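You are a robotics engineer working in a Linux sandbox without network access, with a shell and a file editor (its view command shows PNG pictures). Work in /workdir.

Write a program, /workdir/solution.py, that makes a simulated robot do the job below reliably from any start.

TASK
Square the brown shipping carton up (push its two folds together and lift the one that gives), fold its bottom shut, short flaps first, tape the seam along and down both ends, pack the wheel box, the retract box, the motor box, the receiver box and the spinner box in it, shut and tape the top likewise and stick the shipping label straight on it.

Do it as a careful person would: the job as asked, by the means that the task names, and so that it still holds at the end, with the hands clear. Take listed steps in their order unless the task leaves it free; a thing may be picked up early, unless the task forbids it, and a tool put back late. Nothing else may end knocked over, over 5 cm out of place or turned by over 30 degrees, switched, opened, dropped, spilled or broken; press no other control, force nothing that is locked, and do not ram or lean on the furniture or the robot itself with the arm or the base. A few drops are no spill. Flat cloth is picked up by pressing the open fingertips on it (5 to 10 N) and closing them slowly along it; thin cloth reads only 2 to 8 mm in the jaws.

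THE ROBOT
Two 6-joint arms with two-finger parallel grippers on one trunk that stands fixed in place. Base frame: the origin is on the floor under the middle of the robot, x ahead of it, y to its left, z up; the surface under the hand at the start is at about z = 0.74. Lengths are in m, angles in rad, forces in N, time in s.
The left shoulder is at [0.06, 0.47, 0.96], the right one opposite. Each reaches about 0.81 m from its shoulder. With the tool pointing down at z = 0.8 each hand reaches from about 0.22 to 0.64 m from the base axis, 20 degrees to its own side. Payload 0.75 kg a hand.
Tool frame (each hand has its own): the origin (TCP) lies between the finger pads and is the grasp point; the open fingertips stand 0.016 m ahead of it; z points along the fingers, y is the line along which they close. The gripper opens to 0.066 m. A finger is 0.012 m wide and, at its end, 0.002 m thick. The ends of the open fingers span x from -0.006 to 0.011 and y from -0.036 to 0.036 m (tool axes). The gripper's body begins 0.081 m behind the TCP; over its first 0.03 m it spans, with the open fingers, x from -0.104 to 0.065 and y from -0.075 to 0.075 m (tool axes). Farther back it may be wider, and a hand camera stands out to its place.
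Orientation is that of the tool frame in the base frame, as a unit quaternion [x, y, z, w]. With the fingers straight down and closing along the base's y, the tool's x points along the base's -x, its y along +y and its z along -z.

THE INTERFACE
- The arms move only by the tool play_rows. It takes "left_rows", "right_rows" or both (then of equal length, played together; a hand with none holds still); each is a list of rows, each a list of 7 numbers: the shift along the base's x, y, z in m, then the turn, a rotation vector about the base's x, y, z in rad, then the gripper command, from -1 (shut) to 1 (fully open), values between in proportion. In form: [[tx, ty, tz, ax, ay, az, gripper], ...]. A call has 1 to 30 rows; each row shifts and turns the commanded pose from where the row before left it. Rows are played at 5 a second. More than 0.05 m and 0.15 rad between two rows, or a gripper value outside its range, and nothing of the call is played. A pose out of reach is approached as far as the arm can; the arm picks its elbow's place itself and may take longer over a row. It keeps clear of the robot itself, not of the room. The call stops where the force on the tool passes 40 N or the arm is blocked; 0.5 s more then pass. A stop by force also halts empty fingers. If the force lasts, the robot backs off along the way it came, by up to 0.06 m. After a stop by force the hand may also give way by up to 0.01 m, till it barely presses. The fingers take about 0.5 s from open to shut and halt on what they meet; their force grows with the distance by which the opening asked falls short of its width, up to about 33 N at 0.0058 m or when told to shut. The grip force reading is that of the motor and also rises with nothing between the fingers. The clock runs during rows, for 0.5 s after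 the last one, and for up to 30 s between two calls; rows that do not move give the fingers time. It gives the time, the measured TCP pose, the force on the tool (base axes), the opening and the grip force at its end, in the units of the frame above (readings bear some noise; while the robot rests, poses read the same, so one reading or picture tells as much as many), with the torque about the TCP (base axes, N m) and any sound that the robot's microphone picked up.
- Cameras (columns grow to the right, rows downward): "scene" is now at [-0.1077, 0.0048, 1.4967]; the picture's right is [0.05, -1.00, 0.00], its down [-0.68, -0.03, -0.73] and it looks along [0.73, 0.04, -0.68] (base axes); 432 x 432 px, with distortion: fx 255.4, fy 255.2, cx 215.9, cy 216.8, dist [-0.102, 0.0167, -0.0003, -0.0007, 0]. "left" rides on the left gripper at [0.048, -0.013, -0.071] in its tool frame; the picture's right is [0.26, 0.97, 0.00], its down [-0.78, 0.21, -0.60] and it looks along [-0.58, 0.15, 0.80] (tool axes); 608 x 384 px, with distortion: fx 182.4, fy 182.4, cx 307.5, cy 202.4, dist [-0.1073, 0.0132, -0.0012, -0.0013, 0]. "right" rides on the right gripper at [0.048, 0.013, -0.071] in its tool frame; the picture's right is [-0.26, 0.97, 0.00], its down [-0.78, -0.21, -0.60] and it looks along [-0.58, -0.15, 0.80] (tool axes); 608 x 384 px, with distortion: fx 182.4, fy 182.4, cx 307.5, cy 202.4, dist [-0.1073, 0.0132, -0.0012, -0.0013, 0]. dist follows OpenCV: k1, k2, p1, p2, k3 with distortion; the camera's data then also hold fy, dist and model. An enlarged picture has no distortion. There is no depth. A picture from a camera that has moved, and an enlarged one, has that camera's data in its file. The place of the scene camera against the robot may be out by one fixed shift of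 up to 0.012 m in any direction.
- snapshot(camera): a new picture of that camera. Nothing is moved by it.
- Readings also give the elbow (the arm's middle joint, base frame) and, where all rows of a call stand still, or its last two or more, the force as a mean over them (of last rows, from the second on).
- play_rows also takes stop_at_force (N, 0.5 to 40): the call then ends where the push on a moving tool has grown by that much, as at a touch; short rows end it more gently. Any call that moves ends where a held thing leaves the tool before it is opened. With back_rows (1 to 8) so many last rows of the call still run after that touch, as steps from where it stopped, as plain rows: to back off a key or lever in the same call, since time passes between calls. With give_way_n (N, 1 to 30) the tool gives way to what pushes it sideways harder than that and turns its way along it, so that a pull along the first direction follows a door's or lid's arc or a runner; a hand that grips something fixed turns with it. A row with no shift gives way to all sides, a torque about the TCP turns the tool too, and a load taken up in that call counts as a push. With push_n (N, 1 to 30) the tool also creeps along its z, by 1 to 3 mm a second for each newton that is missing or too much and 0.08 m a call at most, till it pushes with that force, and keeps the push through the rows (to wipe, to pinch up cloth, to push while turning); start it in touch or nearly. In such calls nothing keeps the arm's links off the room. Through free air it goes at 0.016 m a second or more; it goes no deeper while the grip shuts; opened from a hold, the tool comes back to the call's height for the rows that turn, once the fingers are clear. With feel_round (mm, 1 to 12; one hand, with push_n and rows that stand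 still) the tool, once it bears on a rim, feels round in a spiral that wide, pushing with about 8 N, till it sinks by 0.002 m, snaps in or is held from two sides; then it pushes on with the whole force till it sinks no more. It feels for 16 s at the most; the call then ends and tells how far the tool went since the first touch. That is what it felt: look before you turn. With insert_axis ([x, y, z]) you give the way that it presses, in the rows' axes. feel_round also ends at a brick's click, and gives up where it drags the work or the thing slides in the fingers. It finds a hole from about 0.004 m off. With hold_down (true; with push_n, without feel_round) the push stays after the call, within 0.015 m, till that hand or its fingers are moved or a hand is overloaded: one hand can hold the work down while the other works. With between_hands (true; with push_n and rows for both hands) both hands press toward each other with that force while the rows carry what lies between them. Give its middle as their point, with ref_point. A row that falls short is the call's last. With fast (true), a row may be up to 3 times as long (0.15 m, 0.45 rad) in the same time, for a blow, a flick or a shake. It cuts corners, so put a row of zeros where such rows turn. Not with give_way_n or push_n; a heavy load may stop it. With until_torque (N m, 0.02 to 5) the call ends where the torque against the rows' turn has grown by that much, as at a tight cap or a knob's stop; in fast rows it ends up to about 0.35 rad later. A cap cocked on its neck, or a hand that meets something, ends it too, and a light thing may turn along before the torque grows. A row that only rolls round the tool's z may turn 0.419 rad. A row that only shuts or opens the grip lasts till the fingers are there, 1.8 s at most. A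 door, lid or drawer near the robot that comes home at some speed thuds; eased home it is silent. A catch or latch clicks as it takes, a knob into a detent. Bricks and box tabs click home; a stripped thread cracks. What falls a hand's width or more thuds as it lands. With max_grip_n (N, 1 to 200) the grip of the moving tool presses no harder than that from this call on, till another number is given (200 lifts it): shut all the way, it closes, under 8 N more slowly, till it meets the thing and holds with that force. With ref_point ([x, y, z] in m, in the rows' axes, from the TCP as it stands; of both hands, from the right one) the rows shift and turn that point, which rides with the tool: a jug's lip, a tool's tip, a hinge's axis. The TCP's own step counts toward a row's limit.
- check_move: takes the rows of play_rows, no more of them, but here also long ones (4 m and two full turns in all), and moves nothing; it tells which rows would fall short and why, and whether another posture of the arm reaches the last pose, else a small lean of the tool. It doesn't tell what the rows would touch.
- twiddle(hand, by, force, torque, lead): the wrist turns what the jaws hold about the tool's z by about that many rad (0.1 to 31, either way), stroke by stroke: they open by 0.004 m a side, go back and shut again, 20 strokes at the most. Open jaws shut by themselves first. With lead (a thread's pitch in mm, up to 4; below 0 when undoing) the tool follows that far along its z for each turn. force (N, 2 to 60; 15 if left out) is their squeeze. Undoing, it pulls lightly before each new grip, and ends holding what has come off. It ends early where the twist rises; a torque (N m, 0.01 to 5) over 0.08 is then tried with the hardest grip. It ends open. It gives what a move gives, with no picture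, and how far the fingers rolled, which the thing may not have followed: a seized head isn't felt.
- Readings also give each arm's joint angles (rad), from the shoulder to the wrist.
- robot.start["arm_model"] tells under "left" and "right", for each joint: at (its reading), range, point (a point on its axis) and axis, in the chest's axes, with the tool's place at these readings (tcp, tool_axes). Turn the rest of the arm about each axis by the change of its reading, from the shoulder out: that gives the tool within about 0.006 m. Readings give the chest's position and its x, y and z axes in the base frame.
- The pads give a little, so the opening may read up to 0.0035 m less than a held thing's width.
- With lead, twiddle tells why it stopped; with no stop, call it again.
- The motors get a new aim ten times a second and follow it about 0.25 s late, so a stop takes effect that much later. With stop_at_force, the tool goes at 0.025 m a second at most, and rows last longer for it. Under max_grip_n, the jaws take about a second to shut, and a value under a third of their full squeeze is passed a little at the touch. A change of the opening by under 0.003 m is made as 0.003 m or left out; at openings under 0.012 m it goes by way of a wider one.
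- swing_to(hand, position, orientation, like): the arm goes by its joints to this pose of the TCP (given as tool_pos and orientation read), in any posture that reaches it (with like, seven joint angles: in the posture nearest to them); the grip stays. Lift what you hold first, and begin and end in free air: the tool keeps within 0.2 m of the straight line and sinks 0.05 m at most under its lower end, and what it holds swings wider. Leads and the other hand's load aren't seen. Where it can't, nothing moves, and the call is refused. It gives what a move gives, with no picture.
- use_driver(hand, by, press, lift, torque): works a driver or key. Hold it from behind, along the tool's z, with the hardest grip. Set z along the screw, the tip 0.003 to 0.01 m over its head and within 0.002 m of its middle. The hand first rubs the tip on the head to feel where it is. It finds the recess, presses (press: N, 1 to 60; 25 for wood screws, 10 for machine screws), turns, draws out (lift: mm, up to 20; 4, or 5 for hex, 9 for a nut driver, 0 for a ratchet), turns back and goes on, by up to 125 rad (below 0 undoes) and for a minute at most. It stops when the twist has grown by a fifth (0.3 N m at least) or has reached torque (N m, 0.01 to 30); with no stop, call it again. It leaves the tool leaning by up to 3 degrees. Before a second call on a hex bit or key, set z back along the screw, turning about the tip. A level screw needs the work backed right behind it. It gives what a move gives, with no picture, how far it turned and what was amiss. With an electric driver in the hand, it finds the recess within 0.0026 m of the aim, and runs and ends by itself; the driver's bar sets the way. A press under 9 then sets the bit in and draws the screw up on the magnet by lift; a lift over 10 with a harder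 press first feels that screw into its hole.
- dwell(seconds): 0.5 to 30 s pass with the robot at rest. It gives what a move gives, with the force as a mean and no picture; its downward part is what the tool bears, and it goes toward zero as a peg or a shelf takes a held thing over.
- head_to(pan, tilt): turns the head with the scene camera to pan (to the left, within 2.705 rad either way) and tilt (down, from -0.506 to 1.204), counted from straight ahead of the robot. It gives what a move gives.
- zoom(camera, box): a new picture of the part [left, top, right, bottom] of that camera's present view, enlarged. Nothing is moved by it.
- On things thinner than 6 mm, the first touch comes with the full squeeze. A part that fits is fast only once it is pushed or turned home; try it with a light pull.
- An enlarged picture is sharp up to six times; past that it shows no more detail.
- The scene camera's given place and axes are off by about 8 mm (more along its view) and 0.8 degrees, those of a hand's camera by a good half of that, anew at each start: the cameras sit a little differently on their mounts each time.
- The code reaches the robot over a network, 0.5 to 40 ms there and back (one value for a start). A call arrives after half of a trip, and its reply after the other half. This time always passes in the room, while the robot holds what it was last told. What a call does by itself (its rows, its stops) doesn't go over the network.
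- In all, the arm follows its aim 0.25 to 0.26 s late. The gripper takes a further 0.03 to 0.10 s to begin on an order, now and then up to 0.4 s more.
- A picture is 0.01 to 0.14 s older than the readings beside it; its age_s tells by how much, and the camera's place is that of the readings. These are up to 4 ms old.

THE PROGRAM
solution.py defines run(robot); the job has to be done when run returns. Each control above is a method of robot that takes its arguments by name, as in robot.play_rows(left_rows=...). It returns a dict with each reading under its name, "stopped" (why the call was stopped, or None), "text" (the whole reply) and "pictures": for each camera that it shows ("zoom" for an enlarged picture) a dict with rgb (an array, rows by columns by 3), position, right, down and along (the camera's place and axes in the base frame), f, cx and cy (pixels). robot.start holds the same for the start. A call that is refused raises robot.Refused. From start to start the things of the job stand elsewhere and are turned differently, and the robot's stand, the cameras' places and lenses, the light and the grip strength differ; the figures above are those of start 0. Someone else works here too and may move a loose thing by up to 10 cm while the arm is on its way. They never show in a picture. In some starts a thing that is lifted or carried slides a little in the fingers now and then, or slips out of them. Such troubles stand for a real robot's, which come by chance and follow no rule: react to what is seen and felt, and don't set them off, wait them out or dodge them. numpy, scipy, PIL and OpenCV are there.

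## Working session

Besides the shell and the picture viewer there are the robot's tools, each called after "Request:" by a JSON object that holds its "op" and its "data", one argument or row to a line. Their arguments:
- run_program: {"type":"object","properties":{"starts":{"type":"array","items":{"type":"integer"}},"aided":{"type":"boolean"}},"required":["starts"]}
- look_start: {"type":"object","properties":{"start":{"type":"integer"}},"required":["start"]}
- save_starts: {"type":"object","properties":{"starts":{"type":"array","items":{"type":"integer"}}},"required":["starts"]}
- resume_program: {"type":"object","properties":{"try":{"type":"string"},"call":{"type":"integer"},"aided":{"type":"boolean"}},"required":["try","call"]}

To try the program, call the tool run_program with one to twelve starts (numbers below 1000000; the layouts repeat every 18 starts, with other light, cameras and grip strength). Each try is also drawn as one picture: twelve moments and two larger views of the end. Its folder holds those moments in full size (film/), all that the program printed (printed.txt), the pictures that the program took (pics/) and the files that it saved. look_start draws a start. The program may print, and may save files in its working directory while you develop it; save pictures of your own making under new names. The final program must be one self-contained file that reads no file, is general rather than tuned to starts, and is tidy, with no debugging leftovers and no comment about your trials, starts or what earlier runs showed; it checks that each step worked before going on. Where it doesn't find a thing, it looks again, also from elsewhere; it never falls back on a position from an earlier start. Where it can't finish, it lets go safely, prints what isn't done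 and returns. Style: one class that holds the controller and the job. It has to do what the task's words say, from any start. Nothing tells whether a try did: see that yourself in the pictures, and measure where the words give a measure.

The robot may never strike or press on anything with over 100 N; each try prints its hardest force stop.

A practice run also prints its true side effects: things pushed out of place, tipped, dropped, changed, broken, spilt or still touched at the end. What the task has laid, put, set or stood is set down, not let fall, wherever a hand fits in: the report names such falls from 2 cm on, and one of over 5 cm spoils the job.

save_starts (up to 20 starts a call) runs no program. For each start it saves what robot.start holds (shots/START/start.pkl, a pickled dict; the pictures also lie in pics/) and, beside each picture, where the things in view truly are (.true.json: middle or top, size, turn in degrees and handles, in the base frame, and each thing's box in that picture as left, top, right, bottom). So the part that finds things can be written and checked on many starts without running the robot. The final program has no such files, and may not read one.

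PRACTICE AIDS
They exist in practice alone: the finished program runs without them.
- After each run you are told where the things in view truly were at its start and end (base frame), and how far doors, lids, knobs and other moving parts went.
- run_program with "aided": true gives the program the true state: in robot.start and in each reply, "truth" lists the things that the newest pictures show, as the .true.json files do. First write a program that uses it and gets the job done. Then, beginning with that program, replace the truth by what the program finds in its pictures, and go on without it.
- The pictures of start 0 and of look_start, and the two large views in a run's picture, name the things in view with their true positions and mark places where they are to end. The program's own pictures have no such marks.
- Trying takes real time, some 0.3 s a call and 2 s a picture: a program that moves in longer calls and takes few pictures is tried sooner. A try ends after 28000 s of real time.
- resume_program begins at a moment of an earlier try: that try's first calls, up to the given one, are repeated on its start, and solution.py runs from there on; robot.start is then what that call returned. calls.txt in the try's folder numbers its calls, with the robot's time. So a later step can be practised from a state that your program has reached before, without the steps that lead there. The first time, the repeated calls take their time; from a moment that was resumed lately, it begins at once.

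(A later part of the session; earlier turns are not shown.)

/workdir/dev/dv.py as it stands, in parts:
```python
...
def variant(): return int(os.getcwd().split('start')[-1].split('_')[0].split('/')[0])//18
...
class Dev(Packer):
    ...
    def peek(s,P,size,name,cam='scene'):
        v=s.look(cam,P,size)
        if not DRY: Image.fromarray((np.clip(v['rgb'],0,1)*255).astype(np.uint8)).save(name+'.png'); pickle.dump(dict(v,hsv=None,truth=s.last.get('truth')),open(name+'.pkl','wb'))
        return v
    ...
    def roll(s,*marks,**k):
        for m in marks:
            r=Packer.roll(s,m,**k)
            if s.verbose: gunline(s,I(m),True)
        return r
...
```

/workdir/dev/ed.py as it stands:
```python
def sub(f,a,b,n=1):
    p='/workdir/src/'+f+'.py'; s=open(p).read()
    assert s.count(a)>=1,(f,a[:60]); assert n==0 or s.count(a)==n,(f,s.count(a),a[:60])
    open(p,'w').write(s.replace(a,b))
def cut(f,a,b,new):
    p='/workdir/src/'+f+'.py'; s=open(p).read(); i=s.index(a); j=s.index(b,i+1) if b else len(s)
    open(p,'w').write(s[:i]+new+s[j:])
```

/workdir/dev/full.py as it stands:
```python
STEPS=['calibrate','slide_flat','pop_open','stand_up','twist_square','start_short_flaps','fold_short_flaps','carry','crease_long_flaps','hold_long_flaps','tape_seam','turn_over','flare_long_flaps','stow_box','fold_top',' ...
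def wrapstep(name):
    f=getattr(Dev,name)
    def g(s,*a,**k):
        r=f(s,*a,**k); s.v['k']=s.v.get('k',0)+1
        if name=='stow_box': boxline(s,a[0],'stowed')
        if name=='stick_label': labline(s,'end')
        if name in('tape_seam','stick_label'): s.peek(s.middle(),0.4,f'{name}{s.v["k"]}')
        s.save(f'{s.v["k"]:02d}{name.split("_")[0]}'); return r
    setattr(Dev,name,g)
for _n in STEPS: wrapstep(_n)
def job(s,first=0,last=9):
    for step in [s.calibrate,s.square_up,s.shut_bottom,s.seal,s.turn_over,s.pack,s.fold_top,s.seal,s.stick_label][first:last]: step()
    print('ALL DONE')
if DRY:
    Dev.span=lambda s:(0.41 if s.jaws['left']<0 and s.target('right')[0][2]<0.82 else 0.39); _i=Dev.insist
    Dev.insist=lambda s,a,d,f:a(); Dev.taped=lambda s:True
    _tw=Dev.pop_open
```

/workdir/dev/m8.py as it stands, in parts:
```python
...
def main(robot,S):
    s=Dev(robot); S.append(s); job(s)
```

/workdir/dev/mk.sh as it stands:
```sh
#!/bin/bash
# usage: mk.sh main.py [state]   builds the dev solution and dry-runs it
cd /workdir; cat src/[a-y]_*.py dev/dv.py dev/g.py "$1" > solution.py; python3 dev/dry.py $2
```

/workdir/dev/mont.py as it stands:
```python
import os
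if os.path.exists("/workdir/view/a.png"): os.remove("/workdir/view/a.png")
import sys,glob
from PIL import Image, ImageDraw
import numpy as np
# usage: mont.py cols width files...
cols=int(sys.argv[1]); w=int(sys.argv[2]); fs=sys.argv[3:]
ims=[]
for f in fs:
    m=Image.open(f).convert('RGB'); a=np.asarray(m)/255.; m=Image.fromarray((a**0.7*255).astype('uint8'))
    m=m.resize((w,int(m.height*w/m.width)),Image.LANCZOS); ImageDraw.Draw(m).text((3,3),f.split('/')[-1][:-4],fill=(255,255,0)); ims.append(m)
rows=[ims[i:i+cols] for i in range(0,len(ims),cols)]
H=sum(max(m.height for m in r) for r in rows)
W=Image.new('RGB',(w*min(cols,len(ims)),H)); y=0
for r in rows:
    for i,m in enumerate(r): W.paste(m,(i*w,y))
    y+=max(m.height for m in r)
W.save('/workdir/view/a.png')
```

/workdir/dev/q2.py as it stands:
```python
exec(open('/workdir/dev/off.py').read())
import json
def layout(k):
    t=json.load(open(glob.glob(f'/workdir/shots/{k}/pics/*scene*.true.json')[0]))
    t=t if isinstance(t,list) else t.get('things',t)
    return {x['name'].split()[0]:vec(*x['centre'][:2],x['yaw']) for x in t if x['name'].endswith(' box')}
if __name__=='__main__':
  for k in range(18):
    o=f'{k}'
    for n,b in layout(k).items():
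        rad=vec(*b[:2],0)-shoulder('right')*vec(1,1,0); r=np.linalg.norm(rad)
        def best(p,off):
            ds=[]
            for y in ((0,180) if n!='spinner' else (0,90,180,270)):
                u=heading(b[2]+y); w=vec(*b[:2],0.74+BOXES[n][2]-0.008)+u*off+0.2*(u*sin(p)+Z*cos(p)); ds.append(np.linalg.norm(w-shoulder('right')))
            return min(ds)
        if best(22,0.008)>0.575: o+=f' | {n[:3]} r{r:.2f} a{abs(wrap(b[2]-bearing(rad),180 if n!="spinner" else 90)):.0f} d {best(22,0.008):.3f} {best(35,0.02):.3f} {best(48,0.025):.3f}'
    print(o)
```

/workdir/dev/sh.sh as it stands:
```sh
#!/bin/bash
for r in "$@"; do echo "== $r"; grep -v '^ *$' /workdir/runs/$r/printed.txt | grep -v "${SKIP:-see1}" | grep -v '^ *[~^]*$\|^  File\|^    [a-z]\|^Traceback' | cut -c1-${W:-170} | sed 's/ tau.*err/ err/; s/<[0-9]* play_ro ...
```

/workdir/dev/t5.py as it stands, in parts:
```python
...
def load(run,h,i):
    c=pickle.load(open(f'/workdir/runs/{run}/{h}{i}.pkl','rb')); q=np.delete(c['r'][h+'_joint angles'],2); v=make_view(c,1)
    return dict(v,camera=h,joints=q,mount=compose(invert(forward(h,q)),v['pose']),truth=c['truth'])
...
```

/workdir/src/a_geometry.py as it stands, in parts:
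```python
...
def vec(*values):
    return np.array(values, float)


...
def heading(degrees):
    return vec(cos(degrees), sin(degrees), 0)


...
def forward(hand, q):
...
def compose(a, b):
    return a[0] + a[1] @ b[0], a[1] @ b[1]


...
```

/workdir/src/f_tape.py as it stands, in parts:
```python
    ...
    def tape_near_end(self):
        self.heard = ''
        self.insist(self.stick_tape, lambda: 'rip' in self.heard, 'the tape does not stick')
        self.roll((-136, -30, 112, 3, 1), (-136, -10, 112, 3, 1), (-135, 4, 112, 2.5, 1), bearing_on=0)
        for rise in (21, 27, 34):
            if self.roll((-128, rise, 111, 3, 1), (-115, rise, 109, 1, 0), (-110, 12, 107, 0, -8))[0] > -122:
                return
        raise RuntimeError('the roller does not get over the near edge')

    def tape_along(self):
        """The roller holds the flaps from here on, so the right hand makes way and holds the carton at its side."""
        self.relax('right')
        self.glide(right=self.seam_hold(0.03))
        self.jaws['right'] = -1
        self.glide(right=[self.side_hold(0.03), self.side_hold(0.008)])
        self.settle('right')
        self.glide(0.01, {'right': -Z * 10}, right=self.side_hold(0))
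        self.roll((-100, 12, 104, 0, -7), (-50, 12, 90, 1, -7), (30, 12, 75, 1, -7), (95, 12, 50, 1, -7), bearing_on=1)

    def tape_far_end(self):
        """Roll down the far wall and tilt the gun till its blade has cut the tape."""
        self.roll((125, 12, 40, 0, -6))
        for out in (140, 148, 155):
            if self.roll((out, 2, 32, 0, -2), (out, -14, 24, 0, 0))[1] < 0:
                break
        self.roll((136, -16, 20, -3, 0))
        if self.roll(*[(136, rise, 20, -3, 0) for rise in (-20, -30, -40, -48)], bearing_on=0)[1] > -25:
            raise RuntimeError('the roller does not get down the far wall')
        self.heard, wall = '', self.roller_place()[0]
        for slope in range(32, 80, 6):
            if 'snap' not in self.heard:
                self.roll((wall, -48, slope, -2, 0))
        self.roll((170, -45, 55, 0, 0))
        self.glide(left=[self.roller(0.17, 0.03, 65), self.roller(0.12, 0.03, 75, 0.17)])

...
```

```bash
cd /workdir; bash dev/sh.sh 081_start0 082_start12 083_start8; python3 dev/mont.py 4 300 runs/082_start12/end.png runs/082_start12/far.png runs/083_start8/end.png runs/083_start8/far.png
```

```text
== 081_start0
 [104] f2 see3 q0.89 379,18,89,89 u -4,2,0,3: fbf=-1 lw=90 true 380,15,876 yaw 89
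SAVED tw 104 t 128
[105] | l p 384,131,1048 e 0,-2,-2 r -0,1,0 g 40 | r p 379,-95,1044 e -1,2,-6 r -1,0,-0 g 40
 : kbf=-7 fbf=-1 lw=90 true 380,15,876 yaw 89
[108] | r p 380,-94,1046 e -0,4,-4 r -0,0,-0 g 40
 : kbf=-7 fbf=-1 lw=90 true 380,15,876 yaw 89
[110] | l p 385,131,1047 e 1,-2,-3 r 0,0,0 g 40 | r p 383,-98,1049 e 3,-0,-1 r 0,0,-0 g 40
 : kbf=-7 fbf=-1 lw=90 true 380,15,876 yaw 89
[112] | l p 384,131,1048 e -0,-2,-2 r -0,0,-0 g 40 | r p 382,-99,1050 e 2,-2,-0 r -0,0,-0 g 40
 : kbf=-7 fbf=-1 lw=90 true 380,15,876 yaw 89
[114] | l p 385,132,1002 e -2,-0,2 r -0,-0,-0 g 40 | r p 380,-100,1000 e -0,-2,1 r 0,0,-0 g 40
 : kbf=-7 fbf=-1 lw=90 true 380,15,876 yaw 89
[116] | l p 385,72,970 e 0,1,5 r -1,-1,0 g 40 | r p 385,-41,973 e 3,-5,7 r 1,-1,-1 g 40
 : kbf=-7 fbf=-1 lbf=66 lw=89 rbf=64 true 382,14,876 yaw 89
[118] | l p 386,100,1057 e 0,-1,-1 r 0,0,0 g 40 | r p 382,-70,1058 e 1,-4,0 r -0,0,-0 g 40
 : kbf=-7 fbf=-1 lbf=31 lw=89 rbf=30 true 380,14,876 yaw 89
[120] | l p 330,377,1063 e 0,-3,3 r -0,2,0 g 66 | r p 334,-378,1064 e 4,2,4 r 1,1,0 g 66
 : kbf=-7 fbf=-1 lbf=31 lw=89 rbf=30 true 380,14,876 yaw 89
 [124] f4 see3 q0.89 380,18,89,88 u -4,36,-0,35: fbf=-1 lbf=31 lw=89 rbf=30 true 380,14,876 yaw 89
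 [137] f6 see3 q0.85 382,19,89,88 u -4,95,-1,95: fbf=-1 lbf=92 lw=88 rbf=90 true 382,15,876 yaw 89
 [153] f8 see3 q0.83 359,67,39,88 u -7,96,-1,94: fbf=-1 lbf=92 lw=88 rbf=90 in 362,66,921 yaw 40
 [179] f10 see3 q0.91 360,63,38,88 u 50,93,48,90: kbf=47 fbf=46 lbf=92 lw=88 in 364,61,921 yaw 39
SAVED hold 189 t 223
== 082_start12
 rip => rip => snap, rip, rip => rip, rip =>SAVED far 210 t 268
 rip =>[212] 125,12,40,0,-6 | s 144 w 16 z -2 phi 43 err 10,4,8 g 22
[214] 140,2,32,0,-2 | s 152 w 14 z -4 phi 33 err 11,5,6 g 22
[216] 140,-14,24,0,0 | s 148 w 13 z -13 phi 24 err 12,5,4 g 22
 rip =>[218] 136,-16,20,-3,0 | s 138 w 12 z -17 phi 21 err 14,4,-1 g 22
 rip =>[220] 136,-20,20,-3,0 | s 138 w 13 z -32 phi 22 err 16,3,-4 g 22
 rip =>[222] 136,-30,20,-3,0 | s 137 w 13 z -42 phi 22 err 17,2,-3 g 22
[224] 136,-40,20,-3,0 | s 137 w 15 z -51 phi 23 err 17,3,-5 g 22
[226] 136,-48,20,-3,0 | s 137 w 14 z -55 phi 24 err 17,3,-6 g 22
[228] 119,-48,32,-2,0 | s 137 w 15 z -58 phi 35 err 18,3,-2 g 22
[230] 119,-48,38,-2,0 | s 137 w 15 z -55 phi 41 err 19,2,0 g 22
[232] 119,-48,44,-2,0 | s 137 w 15 z -53 phi 47 err 20,2,3 g 22
 snap =>[234] 119,-48,50,-2,0 | s 139 w 16 z -51 phi 53 err 18,4,6 g 22
[236] 170,-45,55,0,0 | s 186 w 13 z -43 phi 58 err 19,4,6 g 22
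 [255] f4 see3 q0.81 365,61,40,90 u 105,97,92,95: kbf=90 fbf=90 lbf=93 lw=90 in 363,62,921 yaw 40
False
 red tape gun {'centre': [0.34, 0.333, 0.769], 'yaw': 0.0, 'tilt': 0}
== 083_start8
 rip => rip => rip => rip, rip => rip, rip => rip, rip =>SAVED far 204 t 258
 rip =>[206] 125,12,40,0,-6 | s 116 w 10 z 10 phi 37 err -7,3,8 g 22
[208] 140,2,32,0,-2 | s 139 w 8 z -9 phi 33 err -0,-1,1 g 22
[210] 140,-14,24,0,0 | s 136 w 6 z -19 phi 24 err 0,-0,-1 g 22
 rip =>[212] 136,-16,20,-3,0 | s 132 w 3 z -30 phi 24 err 6,-5,-9 g 22
 rip =>[214] 136,-20,20,-3,0 | s 132 w 7 z -44 phi 25 err 9,-2,-16 g 23
[216] 136,-30,20,-3,0 | s 133 w 7 z -57 phi 26 err 10,-3,-19 g 23
[218] 136,-40,20,-3,0 | s 132 w 8 z -64 phi 26 err 10,-2,-17 g 23
[220] 136,-48,20,-3,0 | s 132 w 8 z -67 phi 26 err 10,-2,-18 g 23
[222] 122,-48,32,-2,0 | s 131 w 8 z -71 phi 37 err 13,-3,-14 g 23
[224] 122,-48,38,-2,0 | s 133 w 6 z -70 phi 44 err 17,-4,-14 g 23
 snap =>[226] 122,-48,44,-2,0 | s 134 w 6 z -68 phi 49 err 18,-2,-13 g 23
[228] 170,-45,55,0,0 | s 187 w 2 z -61 phi 60 err 21,-3,-9 g 23
 [241] f4 see3 q0.92 376,52,39,91 u 93,104,97,93: kbf=90 fbf=90 lbf=93 lw=92 rbf=93 in 370,49,921 yaw 39
True
 red tape gun {'centre': [0.432, 0.326, 0.769], 'yaw': 0.0, 'tilt': 0}
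```

View /workdir/view/a.png

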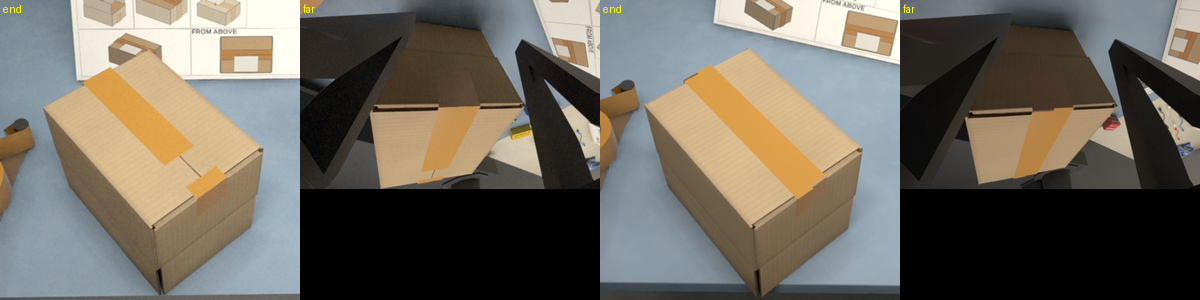

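```bash
cd /workdir; cat dev/lg.py; grep heard runs/082_start12/printed.txt | head -5 | tr '\n' ' '; echo; grep heard runs/083_start8/printed.txt | head -7 | tr '\n' ' '; cat > dev/lr.py <<'E'
import sys,pickle,numpy as np,runpy,os
r,st,a,b=sys.argv[1],sys.argv[2],int(sys.argv[3]),int(sys.argv[4])
G={}; exec(open('/workdir/src/a_geometry.py').read(),G); globals().update(G)
S=pickle.load(open(f'/workdir/runs/{r}/{st}.state','rb')); L=pickle.load(open(f'/workdir/runs/{r}/log2.pkl','rb'))
c=vec(*S['place'][:2],0.9307 if S['stance']!='upright' else 0.847); d=heading(S['place'][2]); W=heading(S['place'][2]+90)
def f(P):
    g=compose(P,S['gun']); p=g[0]-c; h=-g[1][:,0]
    return f"{p@d*1e3:.0f} {p@W*1e3:.0f} {p[2]*1e3:.0f} phi {np.degrees(np.arctan2(h[2],h@d)):.0f} tau {-np.degrees(np.arcsin(g[1][2,2])):.0f}"
for n,aim,goal,now in L:
    if a<=n<=b:
        q=np.delete(now['left_joint angles'],2)+S['bias']['left']
        print(n,'at',f(forward('left',q)),'| goal',f(forward('left',goal['left'])),'| F',np.round(now['left_contact_force']).astype(int),'g',round(now['left_finger_gap']*1e3))
E
python3 dev/lr.py 082_start12 far 191 210; python3 dev/lr.py 083_start8 far 185 204
```

```text
exec(open('/workdir/src/a_geometry.py').read())
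import pickle,sys,glob
run,a,b=sys.argv[1],int(sys.argv[2]),int(sys.argv[3])
st=sorted(glob.glob(f'/workdir/runs/{sys.argv[4] if len(sys.argv)>4 else run}/*.state'))
if st: bias=pickle.load(open(st[0],'rb'))['bias']
else:
    l=[l for l in open(f'/workdir/runs/{run}/printed.txt') if l.startswith('calib')][-1].split('|')
    bias={h:np.array(eval(l[i+1]))/1e3 for i,h in enumerate(HANDS)}
I=lambda v,k=1:','.join(f'{x*k:.0f}' for x in v)
for n,aim,goal,r in pickle.load(open(f'/workdir/runs/{run}/log2.pkl','rb')):
    if a<=n<=b:
        o=str(n)
        for h in HANDS:
            p,R=forward(h,np.delete(r[h+'_joint angles'],2)+bias[h]); g,G=forward(h,goal[h]); tip=p+R[:,2]*TIP
            o+=f" | {h[0]} {I(tip,1e3)} e {I(tip-g-G[:,2]*TIP,1e3)} r {I(np.degrees(rotvec_of(R@G.T)))} F {I(r[h+'_contact_force'])} g{r[h+'_finger_gap']*1e3:.0f}"
        print(o)
  <194 play_rows> heard: rip   <196 play_rows> heard: rip   <209 play_rows> heard: snap, rip, rip   <210 play_rows> heard: rip, rip   <211 play_rows> heard: rip 
  <188 play_rows> heard: rip   <194 play_rows> heard: rip   <201 play_rows> heard: rip   <202 play_rows> heard: rip, rip   <203 play_rows> heard: rip, rip   <204 play_rows> heard: rip, rip   <205 play_rows> heard: rip 192 at -158 0 -50 phi 110 tau -1 | goal -150 -0 -44 phi 111 tau 0 | F [ 2 15 -8] g 22
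193 at -150 -2 -43 phi 111 tau 0 | goal -150 -0 -44 phi 111 tau 0 | F [ 2 15 -9] g 22
194 at -129 -1 -48 phi 113 tau -0 | goal -136 0 -44 phi 112 tau 0 | F [ -4 -20  -1] g 22
195 at -127 2 -34 phi 113 tau -0 | goal -129 0 -30 phi 112 tau -0 | F [-2 -5 -9] g 22
196 at -119 -2 -8 phi 113 tau -0 | goal -127 0 -10 phi 112 tau -0 | F [-2  6 -6] g 22
197 at -93 -5 6 phi 115 tau -1 | goal -119 -0 4 phi 112 tau 0 | F [ 2 -2 -9] g 22
198 at -99 -5 29 phi 114 tau -1 | goal -128 0 21 phi 111 tau 0 | F [  0  16 -10] g 22
199 at -106 -4 20 phi 110 tau -0 | goal -115 0 21 phi 109 tau -0 | F [  0 -19   2] g 22
200 at -121 5 -9 phi 105 tau -1 | goal -110 0 12 phi 107 tau -0 | F [  0 -18   1] g 22
201 at -122 6 -9 phi 105 tau -1 | goal -110 0 12 phi 107 tau -0 | F [ -1 -16   0] g 22
202 at -121 6 -9 phi 105 tau -1 | goal -110 0 12 phi 107 tau -0 | F [  0 -12  -1] g 22
203 at -121 6 -9 phi 105 tau -1 | goal -110 0 12 phi 107 tau -0 | F [  0 -12  -2] g 22
204 at -121 7 -9 phi 105 tau -1 | goal -110 0 12 phi 107 tau -0 | F [ -1 -12  -2] g 22
205 at -121 7 -9 phi 105 tau -1 | goal -110 0 12 phi 107 tau -0 | F [  0 -12  -2] g 22
206 at -120 6 -9 phi 105 tau -1 | goal -110 0 12 phi 107 tau -0 | F [  1 -11  -2] g 22
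207 at -123 4 -12 phi 101 tau 1 | goal -100 -0 -8 phi 104 tau 0 | F [ -3 -14   7] g 22
208 at -109 10 -10 phi 83 tau -1 | goal -50 -0 -8 phi 90 tau -0 | F [ -4 -15   6] g 23
209 at 30 5 -5 phi 74 tau -1 | goal 30 -0 -8 phi 75 tau 0 | F [-5  3  5] g 22
210 at 93 7 -8 phi 48 tau -2 | goal 95 -0 -5 phi 50 tau 0 | F [-9  1  1] g 22
185 at -151 3 -53 phi 111 tau -1 | goal -150 0 -44 phi 111 tau 0 | F [-1 14 -8] g 22
186 at -147 -1 -43 phi 111 tau -0 | goal -150 0 -44 phi 111 tau 0 | F [ 0 14 -8] g 22
187 at -152 -0 -43 phi 111 tau 0 | goal -150 0 -44 phi 111 tau 0 | F [ 0  2 -3] g 22
188 at -134 -1 -46 phi 112 tau -0 | goal -136 0 -44 phi 112 tau -0 | F [ -2 -21  -1] g 22
189 at -132 1 -29 phi 112 tau 0 | goal -134 0 -30 phi 112 tau -0 | F [-2 -1 -8] g 22
190 at -131 2 -9 phi 112 tau 0 | goal -132 0 -10 phi 112 tau 0 | F [ -4  12 -10] g 22
191 at -123 -1 10 phi 113 tau 0 | goal -131 -0 4 phi 112 tau -0 | F [-2 13 -8] g 22
192 at -101 -4 28 phi 114 tau -1 | goal -128 -0 21 phi 111 tau 0 | F [ -1  15 -12] g 22
193 at -110 -3 20 phi 110 tau -0 | goal -115 0 21 phi 109 tau -0 | F [  2 -20   3] g 22
194 at -121 4 6 phi 106 tau -1 | goal -110 -0 12 phi 107 tau 0 | F [  0 -13   8] g 22
195 at -121 4 6 phi 106 tau -1 | goal -110 -0 12 phi 107 tau 0 | F [ -1 -13   7] g 22
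196 at -120 4 6 phi 106 tau -1 | goal -110 -0 12 phi 107 tau 0 | F [  1 -11   5] g 22
197 at -120 4 6 phi 106 tau -1 | goal -110 -0 12 phi 107 tau 0 | F [  1 -11   4] g 22
198 at -120 4 6 phi 106 tau -1 | goal -110 -0 12 phi 107 tau 0 | F [  0 -10   4] g 22
199 at -121 4 6 phi 106 tau -1 | goal -110 -0 12 phi 107 tau 0 | F [ 1 -8  4] g 22
200 at -120 3 6 phi 106 tau -1 | goal -110 -0 12 phi 107 tau 0 | F [ 0 -9  3] g 22
201 at -106 1 6 phi 104 tau -0 | goal -100 -0 6 phi 104 tau 0 | F [  1 -12   8] g 22
202 at -44 2 7 phi 91 tau -1 | goal -50 -0 6 phi 90 tau 0 | F [ 3 -8  6] g 22
203 at 27 4 8 phi 74 tau -1 | goal 30 0 7 phi 75 tau 0 | F [-6  3  3] g 22
204 at 97 7 3 phi 50 tau -2 | goal 95 0 8 phi 50 tau -0 | F [-11   2  -2] g 22
```

```bash
cd /workdir; python3 - <<'E'
exec(open('dev/ed.py').read())
sub('f_tape',"self.roll((-128, rise, 111, 3, 1), (-115, rise, 109, 1, 0), (-110, 12, 107, 0, -8))[0] > -122","self.roll((-128, rise, 111, 3, 1), (-104, rise, 108, 1, 0), (-98, 10, 105, 1, -7))[0] > -116")
sub('f_tape',"self.roll((-100, 12, 104, 0, -7), (-50, 12, 90, 1, -7),","self.roll((-85, 10, 100, 1, -7), (-45, 10, 90, 1, -7),")
sub('f_tape',"(30, 12, 75, 1, -7), (95, 12, 50, 1, -7)","(30, 10, 75, 1, -7), (95, 10, 50, 1, -7)")
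sub('f_tape',"(136, rise, 20, -3, 0) for rise in (-20, -30, -40, -48)","(136, rise, 20, -2.5, 0) for rise in (-20, -30, -40, -48)")
s=open('dev/full.py').read().replace("    if name in('tape_seam','stick_label'): s.peek","    if name=='calibrate' and variant()==1: s.peek(vec(0.75,0,0.87),0.4,'leaflet')\n        if name in('tape_seam','stick_label'): s.peek");open('dev/full.py','w').write(s)
E
cat > dev/whole.sh <<'E'
#!/bin/bash
cd /workdir; cat dev/p1.py dev/full.py > dev/m8.py; printf 'def main(robot,S):\n    s=Dev(robot); S.append(s); job(s)\n' >> dev/m8.py;  bash dev/mk.sh dev/m8.py | grep -v 'left q'
E
bash dev/whole.sh
```

```text
dry ok 502
```

Request:
{"op": "run_program", "data": {
  "starts": [18,19,20,21,22,23],
  "aided": true
}}

```text
start 18: the program ran to its end; ended at 329 s after 258 calls; force stops 0; side effects: none; picture: runs/084_start18/film.png
truly, at the start (base frame, m): wheel box middle [0.574, -0.254, 0.755], turned 174.0 degrees; brown shipping carton inside top [0.382, 0.096, 0.828], turned -59.0 degrees; retract box middle [0.674, -0.386, 0.756], turned 120.0 degrees; motor box middle [0.35, -0.248, 0.76], turned -6.0 degrees; receiver box middle [0.406, -0.356, 0.752], turned 38.0 degrees; spinner box middle [0.513, -0.379, 0.761], turned -54.0 degrees; shipping label middle [0.515, 0.472, 0.815], turned -88.0 degrees; brown shipping carton left bottom flap middle [0.325, 0.103, 0.749], turned to 0.0 degrees (shut 90.0, open 0.0); brown shipping carton left wall middle [0.402, 0.149, 0.749], turned to 2.0 degrees (shut 90.0, open 0.0); brown shipping carton front bottom flap middle [0.339, 0.07, 0.742], turned to 0.0 degrees (shut 90.0, open 0.0); brown shipping carton back bottom flap middle [0.427, -0.075,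 0.752], turned to 0.0 degrees (shut 90.0, open 0.0); brown shipping carton left top flap middle [0.479, 0.195, 0.749], turned to 0.0 degrees (shut 90.0, open 0.0); brown shipping carton front top flap middle [0.5, 0.167, 0.742], turned to 0.0 degrees (shut 90.0, open 0.0); red tape gun middle [0.453, 0.331, 0.769], turned 0.0 degrees; brown shipping carton back wall middle [0.507, -0.027, 0.752], turned to 178.0 degrees (shut 90.0, open 0.0); brown shipping carton back top flap middle [0.588, 0.021, 0.752], turned to 0.0 degrees (shut 90.0, open 0.0)
truly, at the end (base frame, m): brown shipping carton middle [0.308, 0.039, 0.876], turned -132.0 degrees; wheel box middle [0.572, -0.256, 0.755], turned 175.0 degrees; brown shipping carton inside top [0.372, -0.019, 0.921], turned -132.0 degrees; retract box middle [0.674, -0.386, 0.756], turned 120.0 degrees; motor box middle [0.35, -0.248, 0.76], turned -6.0 degrees; receiver box middle [0.406, -0.356, 0.752], turned 38.0 degrees; spinner box middle [0.513, -0.379, 0.761], turned -54.0 degrees; shipping label middle [0.515, 0.472, 0.815], turned -88.0 degrees; brown shipping carton right bottom flap middle [0.32, -0.077, 0.923], turned to 90.1 degrees (shut 90.0, open 0.0); brown shipping carton back bottom flap middle [0.406, -0.047, 0.927], turned to 90.3 degrees (shut 90.0, open 0.0); brown shipping carton right wall middle [0.291, -0.109, 0.876], turned to 90.4 degrees (shut 90.0, open 0.0); brown shipping carton left bottom flap middle [0.426, 0.04, 0.923], turned to 90.0 degrees (shut 90.0, open 0.0); brown shipping carton front bottom flap middle [0.34, 0.01, 0.927], turned to 90.2 degrees (shut 90.0, open 0.0); brown shipping carton back wall middle [0.438, -0.076, 0.876], turned to 89.6 degrees (shut 90.0,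 open 0.0); brown shipping carton left wall middle [0.455, 0.072, 0.876], turned to 90.4 degrees (shut 90.0, open 0.0); brown shipping carton right top flap middle [0.291, -0.109, 0.787], turned to 0.6 degrees (shut 90.0, open 0.0)
truly, parts that move: brown shipping carton left bottom flap turns from 90 (shut) to 0 (open) degrees: 0 at the start, -0.2 to 171 on the way, 90 at the end; brown shipping carton left wall turns from 90 (shut) to 0 (open) degrees: 2 at the start, 2 to 102.9 on the way, 90.4 at the end; brown shipping carton front bottom flap turns from 90 (shut) to 0 (open) degrees: 0 at the start, -3.3 to 90.4 on the way, 90.2 at the end; brown shipping carton back bottom flap turns from 90 (shut) to 0 (open) degrees: 0 at the start, -17.2 to 90.4 on the way, 90.3 at the end; brown shipping carton left top flap turns from 90 (shut) to 0 (open) degrees: 0 at the start, -1.5 to 0 on the way, -1.2 at the end; brown shipping carton front top flap turns from 90 (shut) to 0 (open) degrees: 0 at the start, -0.1 to 3.1 on the way, 1.5 at the end; brown shipping carton back wall turns from 90 (shut) to 0 (open) degrees: 178 at the start, 77.1 to 178 on the way, 89.6 at the end; brown shipping carton back top flap turns from 90 (shut) to 0 (open) degrees: 0 at the start, -2.6 to 2.4 on the way, 0.1 at the end

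start 19: the program ran to its end; ended at 286 s after 227 calls; force stops 0; side effects: spares carton back bottom is still touched; spares carton front bottom is still touched; tape gun is still touched; picture: runs/084_start19/film.png
truly, at the start (base frame, m): wheel box middle [0.37, -0.4, 0.755], turned -113.0 degrees; brown shipping carton inside top [0.287, 0.048, 0.828], turned -81.0 degrees; retract box middle [0.528, -0.247, 0.756], turned 24.0 degrees; motor box middle [0.321, -0.295, 0.76], turned 160.0 degrees; receiver box middle [0.419, -0.266, 0.752], turned 126.0 degrees; spinner box middle [0.481, -0.389, 0.761], turned -28.0 degrees; shipping label middle [0.458, 0.476, 0.815], turned -93.0 degrees; brown shipping carton left bottom flap middle [0.237, 0.076, 0.749], turned to 0.0 degrees (shut 90.0, open 0.0); brown shipping carton left wall middle [0.325, 0.09, 0.749], turned to 2.0 degrees (shut 90.0, open 0.0); brown shipping carton front bottom flap middle [0.238, 0.041, 0.742], turned to 0.0 degrees (shut 90.0, open 0.0); brown shipping carton left top flap middle [0.414, 0.103, 0.749], turned to 0.0 degrees (shut 90.0, open 0.0); brown shipping carton front top flap middle [0.424, 0.069, 0.742], turned to 0.0 degrees (shut 90.0, open 0.0); brown shipping carton back wall middle [0.357, -0.113, 0.752], turned to 178.0 degrees (shut 90.0, open 0.0); brown shipping carton back bottom flap middle [0.264, -0.127, 0.752], turned to 0.0 degrees (shut 90.0, open 0.0); brown shipping carton back top flap middle [0.449, -0.099, 0.752], turned to 0.0 degrees (shut 90.0, open 0.0); red tape gun middle [0.467, 0.309, 0.769], turned 3.0 degrees
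truly, at the end (base frame, m): brown shipping carton middle [0.303, 0.128, 0.876], turned -139.0 degrees; wheel box middle [0.37, -0.4, 0.755], turned -113.0 degrees; brown shipping carton inside top [0.36, 0.063, 0.921], turned -139.0 degrees; retract box middle [0.504, -0.25, 0.756], turned 34.0 degrees; motor box middle [0.321, -0.295, 0.76], turned 160.0 degrees; receiver box middle [0.419, -0.266, 0.752], turned 126.0 degrees; spinner box middle [0.481, -0.389, 0.761], turned -28.0 degrees; shipping label middle [0.458, 0.476, 0.815], turned -93.0 degrees; brown shipping carton left bottom flap middle [0.421, 0.115, 0.923], turned to 90.2 degrees (shut 90.0, open 0.0); brown shipping carton back bottom flap middle [0.391, 0.032, 0.927], turned to 90.3 degrees (shut 90.0, open 0.0); brown shipping carton front bottom flap middle [0.331, 0.096, 0.927], turned to 90.1 degrees (shut 90.0, open 0.0); red tape gun middle [0.332, 0.299, 1.067], turned -134.0 degrees; brown shipping carton right bottom flap middle [0.301, 0.013, 0.923], turned to 90.4 degrees (shut 90.0, open 0.0); brown shipping carton back wall middle [0.42, 0.0, 0.876], turned to 88.7 degrees (shut 90.0, open 0.0); brown shipping carton left wall middle [0.453, 0.144, 0.876], turned to 91.3 degrees (shut 90.0, open 0.0); brown shipping carton right wall middle [0.269, -0.016, 0.876], turned to 91.3 degrees (shut 90.0, open 0.0)
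truly, parts that move: brown shipping carton left bottom flap turns from 90 (shut) to 0 (open) degrees: 0 at the start, 0 to 169.2 on the way, 90.2 at the end; brown shipping carton left wall turns from 90 (shut) to 0 (open) degrees: 2 at the start, 2 to 103.5 on the way, 91.3 at the end; brown shipping carton front bottom flap turns from 90 (shut) to 0 (open) degrees: 0 at the start, -3.4 to 90.3 on the way, 90.1 at the end; brown shipping carton left top flap turns from 90 (shut) to 0 (open) degrees: 0 at the start, -1.2 to 0 on the way, -1.1 at the end; brown shipping carton front top flap turns from 90 (shut) to 0 (open) degrees: 0 at the start, 0 to 3.9 on the way, 0.4 at the end; brown shipping carton back wall turns from 90 (shut) to 0 (open) degrees: 178 at the start, 76.5 to 178 on the way, 88.7 at the end; brown shipping carton back bottom flap turns from 90 (shut) to 0 (open) degrees: 0 at the start, -17.3 to 90.3 on the way, 90.3 at the end; brown shipping carton back top flap turns from 90 (shut) to 0 (open) degrees: 0 at the start, -1.6 to 2.7 on the way, 2.2 at the end

start 20: the program ran to its end; ended at 121 s after 130 calls; force stops 0; side effects: none; picture: runs/084_start20/film.png
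truly, at the start (base frame, m): wheel box middle [0.671, -0.089, 0.755], turned -4.0 degrees; brown shipping carton inside top [0.445, 0.059, 0.828], turned -97.0 degrees; retract box middle [0.334, -0.293, 0.756], turned 108.0 degrees; motor box middle [0.41, -0.411, 0.76], turned -150.0 degrees; receiver box middle [0.575, -0.354, 0.752], turned -37.0 degrees; spinner box middle [0.447, -0.291, 0.761], turned -167.0 degrees; shipping label middle [0.592, 0.473, 0.815], turned -93.0 degrees; brown shipping carton left bottom flap middle [0.404, 0.099, 0.749], turned to 0.0 degrees (shut 90.0, open 0.0); brown shipping carton front bottom flap middle [0.396, 0.065, 0.742], turned to 0.0 degrees (shut 90.0, open 0.0); brown shipping carton back bottom flap middle [0.376, -0.104, 0.752], turned to 0.0 degrees (shut 90.0, open 0.0); brown shipping carton left wall middle [0.493, 0.089, 0.749], turned to 2.0 degrees (shut 90.0, open 0.0); brown shipping carton back wall middle [0.469, -0.115, 0.752], turned to 178.0 degrees (shut 90.0, open 0.0); brown shipping carton back top flap middle [0.563, -0.125, 0.752], turned to 0.0 degrees (shut 90.0, open 0.0); brown shipping carton left top flap middle [0.582, 0.079, 0.749], turned to 0.0 degrees (shut 90.0, open 0.0); brown shipping carton front top flap middle [0.582, 0.043, 0.742], turned to 0.0 degrees (shut 90.0, open 0.0); red tape gun middle [0.482, 0.319, 0.769], turned 2.0 degrees
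truly, at the end (base frame, m): wheel box middle [0.671, -0.089, 0.755], turned -4.0 degrees; brown shipping carton inside top [0.396, 0.052, 0.828], turned -84.0 degrees; retract box middle [0.334, -0.293, 0.756], turned 108.0 degrees; motor box middle [0.41, -0.411, 0.76], turned -150.0 degrees; receiver box middle [0.575, -0.354, 0.752], turned -37.0 degrees; spinner box middle [0.447, -0.292, 0.761], turned -167.0 degrees; shipping label middle [0.592, 0.473, 0.815], turned -93.0 degrees; red tape gun middle [0.482, 0.319, 0.769], turned 2.0 degrees; brown shipping carton right bottom flap middle [0.373, -0.157, 0.745], turned to -0.0 degrees (shut 90.0, open 0.0); brown shipping carton back bottom flap middle [0.365, -0.123, 0.752], turned to 0.0 degrees (shut 90.0, open 0.0); brown shipping carton right wall middle [0.462, -0.148, 0.745], turned to 2.0 degrees (shut 90.0, open 0.0); label feeder middle [0.618, 0.472, 0.777], turned -93.0 degrees; brown shipping carton left bottom flap middle [0.347, 0.082, 0.749], turned to 0.0 degrees (shut 90.0, open 0.0); brown shipping carton back wall middle [0.458, -0.112, 0.752], turned to 178.0 degrees (shut 90.0, open 0.0); brown shipping carton left wall middle [0.436, 0.091, 0.749], turned to 2.0 degrees (shut 90.0, open 0.0)
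truly, parts that move: brown shipping carton left bottom flap turns from 90 (shut) to 0 (open) degrees: 0 at the start, 0 to 0 on the way, 0 at the end; brown shipping carton front bottom flap turns from 90 (shut) to 0 (open) degrees: 0 at the start, 0 to 0 on the way, 0 at the end; brown shipping carton back bottom flap turns from 90 (shut) to 0 (open) degrees: 0 at the start, 0 to 0 on the way, 0 at the end; brown shipping carton left wall turns from 90 (shut) to 0 (open) degrees: 2 at the start, 2 to 2 on the way, 2 at the end; brown shipping carton back wall turns from 90 (shut) to 0 (open) degrees: 178 at the start, 178 to 178 on the way, 178 at the end; brown shipping carton back top flap turns from 90 (shut) to 0 (open) degrees: 0 at the start, 0 to 0 on the way, 0 at the end; brown shipping carton left top flap turns from 90 (shut) to 0 (open) degrees: 0 at the start, 0 to 0 on the way, 0 at the end; brown shipping carton front top flap turns from 90 (shut) to 0 (open) degrees: 0 at the start, 0 to 0 on the way, 0 at the end

start 21: the program ran to its end; ended at 264 s after 214 calls; force stops 1, the hardest at 40 N; side effects: spares carton back bottom is still touched; tape gun is still touched; picture: runs/084_start21/film.png
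truly, at the start (base frame, m): wheel box middle [0.436, -0.371, 0.755], turned 79.0 degrees; brown shipping carton inside top [0.442, 0.102, 0.828], turned -103.0 degrees; retract box middle [0.56, -0.344, 0.756], turned -180.0 degrees; motor box middle [0.45, -0.261, 0.76], turned 44.0 degrees; receiver box middle [0.652, -0.152, 0.752], turned -111.0 degrees; spinner box middle [0.662, -0.257, 0.761], turned -126.0 degrees; shipping label middle [0.563, 0.471, 0.815], turned -92.0 degrees; brown shipping carton left bottom flap middle [0.406, 0.146, 0.749], turned to 0.0 degrees (shut 90.0, open 0.0); brown shipping carton front bottom flap middle [0.394, 0.113, 0.742], turned to 0.0 degrees (shut 90.0, open 0.0); brown shipping carton left wall middle [0.493, 0.126, 0.749], turned to 2.0 degrees (shut 90.0, open 0.0); brown shipping carton back bottom flap middle [0.356, -0.053, 0.752], turned to 0.0 degrees (shut 90.0, open 0.0); brown shipping carton right bottom flap middle [0.352, -0.088, 0.745], turned to -0.0 degrees (shut 90.0, open 0.0); brown shipping carton back wall middle [0.447, -0.074, 0.752], turned to 178.0 degrees (shut 90.0, open 0.0); brown shipping carton left top flap middle [0.581, 0.106, 0.749], turned to 0.0 degrees (shut 90.0, open 0.0); brown shipping carton right wall middle [0.439, -0.108, 0.745], turned to 2.0 degrees (shut 90.0, open 0.0); brown shipping carton front top flap middle [0.577, 0.071, 0.742], turned to 0.0 degrees (shut 90.0, open 0.0)
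truly, at the end (base frame, m): brown shipping carton middle [0.293, 0.071, 0.876], turned -146.0 degrees; wheel box middle [0.436, -0.371, 0.755], turned 79.0 degrees; brown shipping carton inside top [0.342, -0.001, 0.92], turned -146.0 degrees; retract box middle [0.56, -0.344, 0.756], turned -180.0 degrees; motor box middle [0.365, -0.271, 0.76], turned 52.0 degrees; receiver box middle [0.652, -0.152, 0.752], turned -111.0 degrees; spinner box middle [0.662, -0.257, 0.761], turned -126.0 degrees; shipping label middle [0.563, 0.471, 0.815], turned -92.0 degrees; brown shipping carton back bottom flap middle [0.37, -0.035, 0.925], turned to 90.3 degrees (shut 90.0, open 0.0); brown shipping carton left bottom flap middle [0.409, 0.043, 0.922], turned to 90.7 degrees (shut 90.0, open 0.0); brown shipping carton back wall middle [0.394, -0.07, 0.874], turned to 88.5 degrees (shut 90.0, open 0.0); red tape gun middle [0.239, -0.058, 1.061], turned 43.0 degrees; brown shipping carton front bottom flap middle [0.317, 0.035, 0.926], turned to 90.3 degrees (shut 90.0, open 0.0); brown shipping carton left wall middle [0.444, 0.069, 0.875], turned to 91.5 degrees (shut 90.0, open 0.0); brown shipping carton right bottom flap middle [0.278, -0.043, 0.922], turned to 90.6 degrees (shut 90.0, open 0.0); brown shipping carton left top flap middle [0.444, 0.07, 0.786], turned to -0.6 degrees (shut 90.0, open 0.0)
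truly, parts that move: brown shipping carton left bottom flap turns from 90 (shut) to 0 (open) degrees: 0 at the start, -0.3 to 171.8 on the way, 90.7 at the end; brown shipping carton front bottom flap turns from 90 (shut) to 0 (open) degrees: 0 at the start, -3.6 to 90.3 on the way, 90.3 at the end; brown shipping carton left wall turns from 90 (shut) to 0 (open) degrees: 2 at the start, 2 to 102.7 on the way, 91.5 at the end; brown shipping carton back bottom flap turns from 90 (shut) to 0 (open) degrees: 0 at the start, -14 to 90.3 on the way, 90.3 at the end; brown shipping carton right bottom flap turns from 90 (shut) to 0 (open) degrees: -0 at the start, -0.5 to 171 on the way, 90.6 at the end; brown shipping carton back wall turns from 90 (shut) to 0 (open) degrees: 178 at the start, 77.3 to 178 on the way, 88.5 at the end; brown shipping carton left top flap turns from 90 (shut) to 0 (open) degrees: 0 at the start, -2 to 0 on the way, -0.6 at the end; brown shipping carton right wall turns from 90 (shut) to 0 (open) degrees: 2 at the start, 2 to 102.7 on the way, 91.8 at the end

start 22: the program ran to its end; ended at 283 s after 227 calls; force stops 0; side effects: spares carton back bottom is still touched; spares carton front bottom is still touched; tape gun is still touched; picture: runs/084_start22/film.png
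truly, at the start (base frame, m): wheel box middle [0.366, -0.387, 0.755], turned -169.0 degrees; brown shipping carton inside top [0.422, 0.08, 0.828], turned -91.0 degrees; retract box middle [0.563, -0.346, 0.756], turned 84.0 degrees; motor box middle [0.365, -0.271, 0.76], turned -16.0 degrees; receiver box middle [0.669, -0.248, 0.752], turned 104.0 degrees; spinner box middle [0.658, -0.131, 0.761], turned -149.0 degrees; shipping label middle [0.48, 0.471, 0.815], turned -86.0 degrees; brown shipping carton left bottom flap middle [0.378, 0.117, 0.749], turned to 0.0 degrees (shut 90.0, open 0.0); brown shipping carton front bottom flap middle [0.373, 0.082, 0.742], turned to 0.0 degrees (shut 90.0, open 0.0); brown shipping carton left wall middle [0.468, 0.114, 0.749], turned to 2.0 degrees (shut 90.0, open 0.0); brown shipping carton back bottom flap middle [0.369, -0.088, 0.752], turned to 0.0 degrees (shut 90.0, open 0.0); brown shipping carton right bottom flap middle [0.372, -0.124, 0.745], turned to -0.0 degrees (shut 90.0, open 0.0); brown shipping carton back wall middle [0.462, -0.091, 0.752], turned to 178.0 degrees (shut 90.0, open 0.0); red tape gun middle [0.446, 0.317, 0.769], turned 5.0 degrees; brown shipping carton left top flap middle [0.558, 0.112, 0.749], turned to 0.0 degrees (shut 90.0, open 0.0); brown shipping carton right wall middle [0.461, -0.126, 0.745], turned to 2.0 degrees (shut 90.0, open 0.0)
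truly, at the end (base frame, m): brown shipping carton middle [0.305, 0.124, 0.876], turned -140.0 degrees; wheel box middle [0.366, -0.387, 0.755], turned -169.0 degrees; brown shipping carton inside top [0.361, 0.057, 0.921], turned -140.0 degrees; retract box middle [0.563, -0.346, 0.756], turned 84.0 degrees; motor box middle [0.365, -0.271, 0.76], turned -16.0 degrees; receiver box middle [0.669, -0.248, 0.752], turned 104.0 degrees; spinner box middle [0.658, -0.131, 0.761], turned -149.0 degrees; shipping label middle [0.48, 0.471, 0.815], turned -86.0 degrees; brown shipping carton back bottom flap middle [0.394, 0.028, 0.927], turned to 90.3 degrees (shut 90.0, open 0.0); brown shipping carton left bottom flap middle [0.425, 0.108, 0.922], turned to 92.2 degrees (shut 90.0, open 0.0); brown shipping carton front bottom flap middle [0.333, 0.09, 0.927], turned to 89.5 degrees (shut 90.0, open 0.0); red tape gun middle [0.341, 0.306, 1.072], turned -139.0 degrees; brown shipping carton back wall middle [0.421, -0.005, 0.876], turned to 87.9 degrees (shut 90.0, open 0.0); brown shipping carton right bottom flap middle [0.302, 0.01, 0.923], turned to 90.0 degrees (shut 90.0, open 0.0); brown shipping carton left wall middle [0.457, 0.137, 0.876], turned to 92.1 degrees (shut 90.0, open 0.0); brown shipping carton right wall middle [0.27, -0.019, 0.876], turned to 92.1 degrees (shut 90.0, open 0.0)
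truly, parts that move: brown shipping carton left bottom flap turns from 90 (shut) to 0 (open) degrees: 0 at the start, 0 to 172 on the way, 92.2 at the end; brown shipping carton front bottom flap turns from 90 (shut) to 0 (open) degrees: 0 at the start, -3.4 to 90.3 on the way, 89.5 at the end; brown shipping carton left wall turns from 90 (shut) to 0 (open) degrees: 2 at the start, 2 to 102.7 on the way, 92.1 at the end; brown shipping carton back bottom flap turns from 90 (shut) to 0 (open) degrees: 0 at the start, -9.4 to 90.3 on the way, 90.3 at the end; brown shipping carton right bottom flap turns from 90 (shut) to 0 (open) degrees: -0 at the start, -0 to 164.4 on the way, 90 at the end; brown shipping carton back wall turns from 90 (shut) to 0 (open) degrees: 178 at the start, 77.3 to 178 on the way, 87.9 at the end; brown shipping carton left top flap turns from 90 (shut) to 0 (open) degrees: 0 at the start, -1.9 to 0 on the way, -1.2 at the end; brown shipping carton right wall turns from 90 (shut) to 0 (open) degrees: 2 at the start, 2 to 102.7 on the way, 92.1 at the end

start 23: the program ran to its end; ended at 766 s after 638 calls; force stops 0; side effects: tape gun is still touched; picture: runs/084_start23/film.png
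truly, at the start (base frame, m): wheel box middle [0.549, -0.226, 0.755], turned 5.0 degrees; brown shipping carton inside top [0.39, 0.105, 0.828], turned -90.0 degrees; retract box middle [0.455, -0.412, 0.756], turned -5.0 degrees; motor box middle [0.296, -0.28, 0.76], turned 18.0 degrees; receiver box middle [0.636, -0.187, 0.752], turned 76.0 degrees; spinner box middle [0.356, -0.363, 0.761], turned -173.0 degrees; shipping label middle [0.52, 0.465, 0.815], turned -90.0 degrees; brown shipping carton left bottom flap middle [0.345, 0.14, 0.749], turned to 0.0 degrees (shut 90.0, open 0.0); brown shipping carton front bottom flap middle [0.341, 0.105, 0.742], turned to 0.0 degrees (shut 90.0, open 0.0); brown shipping carton back bottom flap middle [0.341, -0.065, 0.752], turned to 0.0 degrees (shut 90.0, open 0.0); brown shipping carton left wall middle [0.435, 0.14, 0.749], turned to 2.0 degrees (shut 90.0, open 0.0); brown shipping carton back wall middle [0.435, -0.065, 0.752], turned to 178.0 degrees (shut 90.0, open 0.0); brown shipping carton back top flap middle [0.529, -0.065, 0.752], turned to 0.0 degrees (shut 90.0, open 0.0); brown shipping carton left top flap middle [0.525, 0.14, 0.749], turned to 0.0 degrees (shut 90.0, open 0.0); red tape gun middle [0.454, 0.33, 0.769], turned 0.0 degrees; label feeder middle [0.546, 0.465, 0.777], turned -90.0 degrees
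truly, at the end (base frame, m): brown shipping carton middle [0.428, -0.024, 0.792], turned -143.0 degrees; shipping label middle [0.52, 0.465, 0.815], turned -90.0 degrees; red tape gun middle [0.475, 0.343, 0.769], turned 0.0 degrees; label feeder middle [0.546, 0.465, 0.777], turned -90.0 degrees; brown shipping carton left wall middle [0.473, 0.12, 0.792], turned to 90.8 degrees (shut 90.0, open 0.0); brown shipping carton left top flap middle [0.439, 0.094, 0.839], turned to 89.8 degrees (shut 90.0, open 0.0); brown shipping carton back wall middle [0.325, 0.116, 0.792], turned to 89.2 degrees (shut 90.0, open 0.0); brown shipping carton back top flap middle [0.351, 0.081, 0.843], turned to 90.0 degrees (shut 90.0, open 0.0); brown shipping carton front top flap middle [0.402, 0.01, 0.843], turned to 90.1 degrees (shut 90.0, open 0.0); brown shipping carton right top flap middle [0.314, -0.002, 0.839], turned to 89.9 degrees (shut 90.0, open 0.0); brown shipping carton right wall middle [0.279, -0.028, 0.792], turned to 90.8 degrees (shut 90.0, open 0.0)
truly, parts that move: brown shipping carton left bottom flap turns from 90 (shut) to 0 (open) degrees: 0 at the start, 0 to 171.4 on the way, 89.7 at the end; brown shipping carton front bottom flap turns from 90 (shut) to 0 (open) degrees: 0 at the start, -3.3 to 90.3 on the way, 90 at the end; brown shipping carton back bottom flap turns from 90 (shut) to 0 (open) degrees: 0 at the start, -24.5 to 90.3 on the way, 90 at the end; brown shipping carton left wall turns from 90 (shut) to 0 (open) degrees: 2 at the start, 2 to 103.5 on the way, 90.8 at the end; brown shipping carton back wall turns from 90 (shut) to 0 (open) degrees: 178 at the start, 76.5 to 178 on the way, 89.2 at the end; brown shipping carton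 back top flap turns from 90 (shut) to 0 (open) degrees: 0 at the start, -38.2 to 90.3 on the way, 90 at the end; brown shipping carton left top flap turns from 90 (shut) to 0 (open) degrees: 0 at the start, -0.9 to 93.8 on the way, 89.8 at the end; brown shipping carton right bottom flap turns from 90 (shut) to 0 (open) degrees: -0 at the start, -0.1 to 172 on the way, 89.7 at the end
```

```bash
cd /workdir; for i in 18 19 20 21 22 23; do r=$(ls -d runs/*_start$i | tail -1); echo "== $r"; grep -v '^ *$' $r/printed.txt | grep -v 'see1\|heard: rip' | grep -v '^ *[~^]*$\|^  File\|^    [a-z]\|^Traceback' | tail -5 | cut -c1-200; done
```

```text
== runs/084_start18
SAVED 11tape 250 t 314
  <257 play_rows> stopped in row 4 (left hand): the held thing left the tool; the commanded pose is now the measured one
  <258 play_rows> heard: thud
1658, in job
RuntimeError: the carton is not lifted
== runs/084_start19
   [170] f21 see3 q0.87 362,63,40,89 u 49,92,46,90: kbf=47 fbf=46 lbf=90 lw=88 in 365,66,921 yaw 41
SAVED 09crease 170 t 206
SAVED 10hold 180 t 217
", line 1649, in g
RuntimeError: the tape does not stick
== runs/084_start20
   [111] f13 see3 q0.86 449,-9,93,-1 u 0,3,2,-0: true 449,-19,747 yaw 94
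SAVED 04pop 111 t 101
   [130] f15 see3 q0.85 449,-19,96,-2 u 1,4,2,1: true 449,-28,747 yaw 96
SAVED 05pop 130 t 121
RuntimeError: the carton does not open
== runs/084_start21
SAVED 10hold 181 t 219
  <211 play_rows> left hand OOR: row 2 (row 2: the arm would meet the other arm; short by 0.009 m and 0.017 rad)
  <212 play_rows> right hand OOR: row 1 (row 1: the arm would meet the other arm; short by 0.036 m and 0.07 rad)
  <214 play_rows> stopped in row 2 (right hand): the force on the tool passed its limit at 40 N (the readings are from after the stop); the commanded pose is now the measured one
RuntimeError: a move was cut short (stopped in row 2 (right hand): the force on the tool passed its limit at 40 N (the readings are from after the stop); the commanded pose is now the measured one)
== runs/084_start22
   [171] f21 see3 q0.89 370,58,39,88 u 50,92,48,90: kbf=47 fbf=46 lbf=92 lw=88 in 366,60,921 yaw 40
SAVED 09crease 171 t 204
SAVED 10hold 181 t 215
", line 1649, in g
RuntimeError: the tape does not stick
== runs/084_start23
  <635 play_rows> the left forearm leant on something, up to 16 N
  <636 play_rows> the left forearm leant on something, up to 16 N
  <638 play_rows> stopped in row 1 (left hand): the arm was blocked (hand on something outside); the commanded pose is now the measured one
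 "solution.py", line 1430, in take_label
RuntimeError: a move was cut short (stopped in row 1 (left hand): the arm was blocked (hand on something outside); the commanded pose is now the measured one)
```

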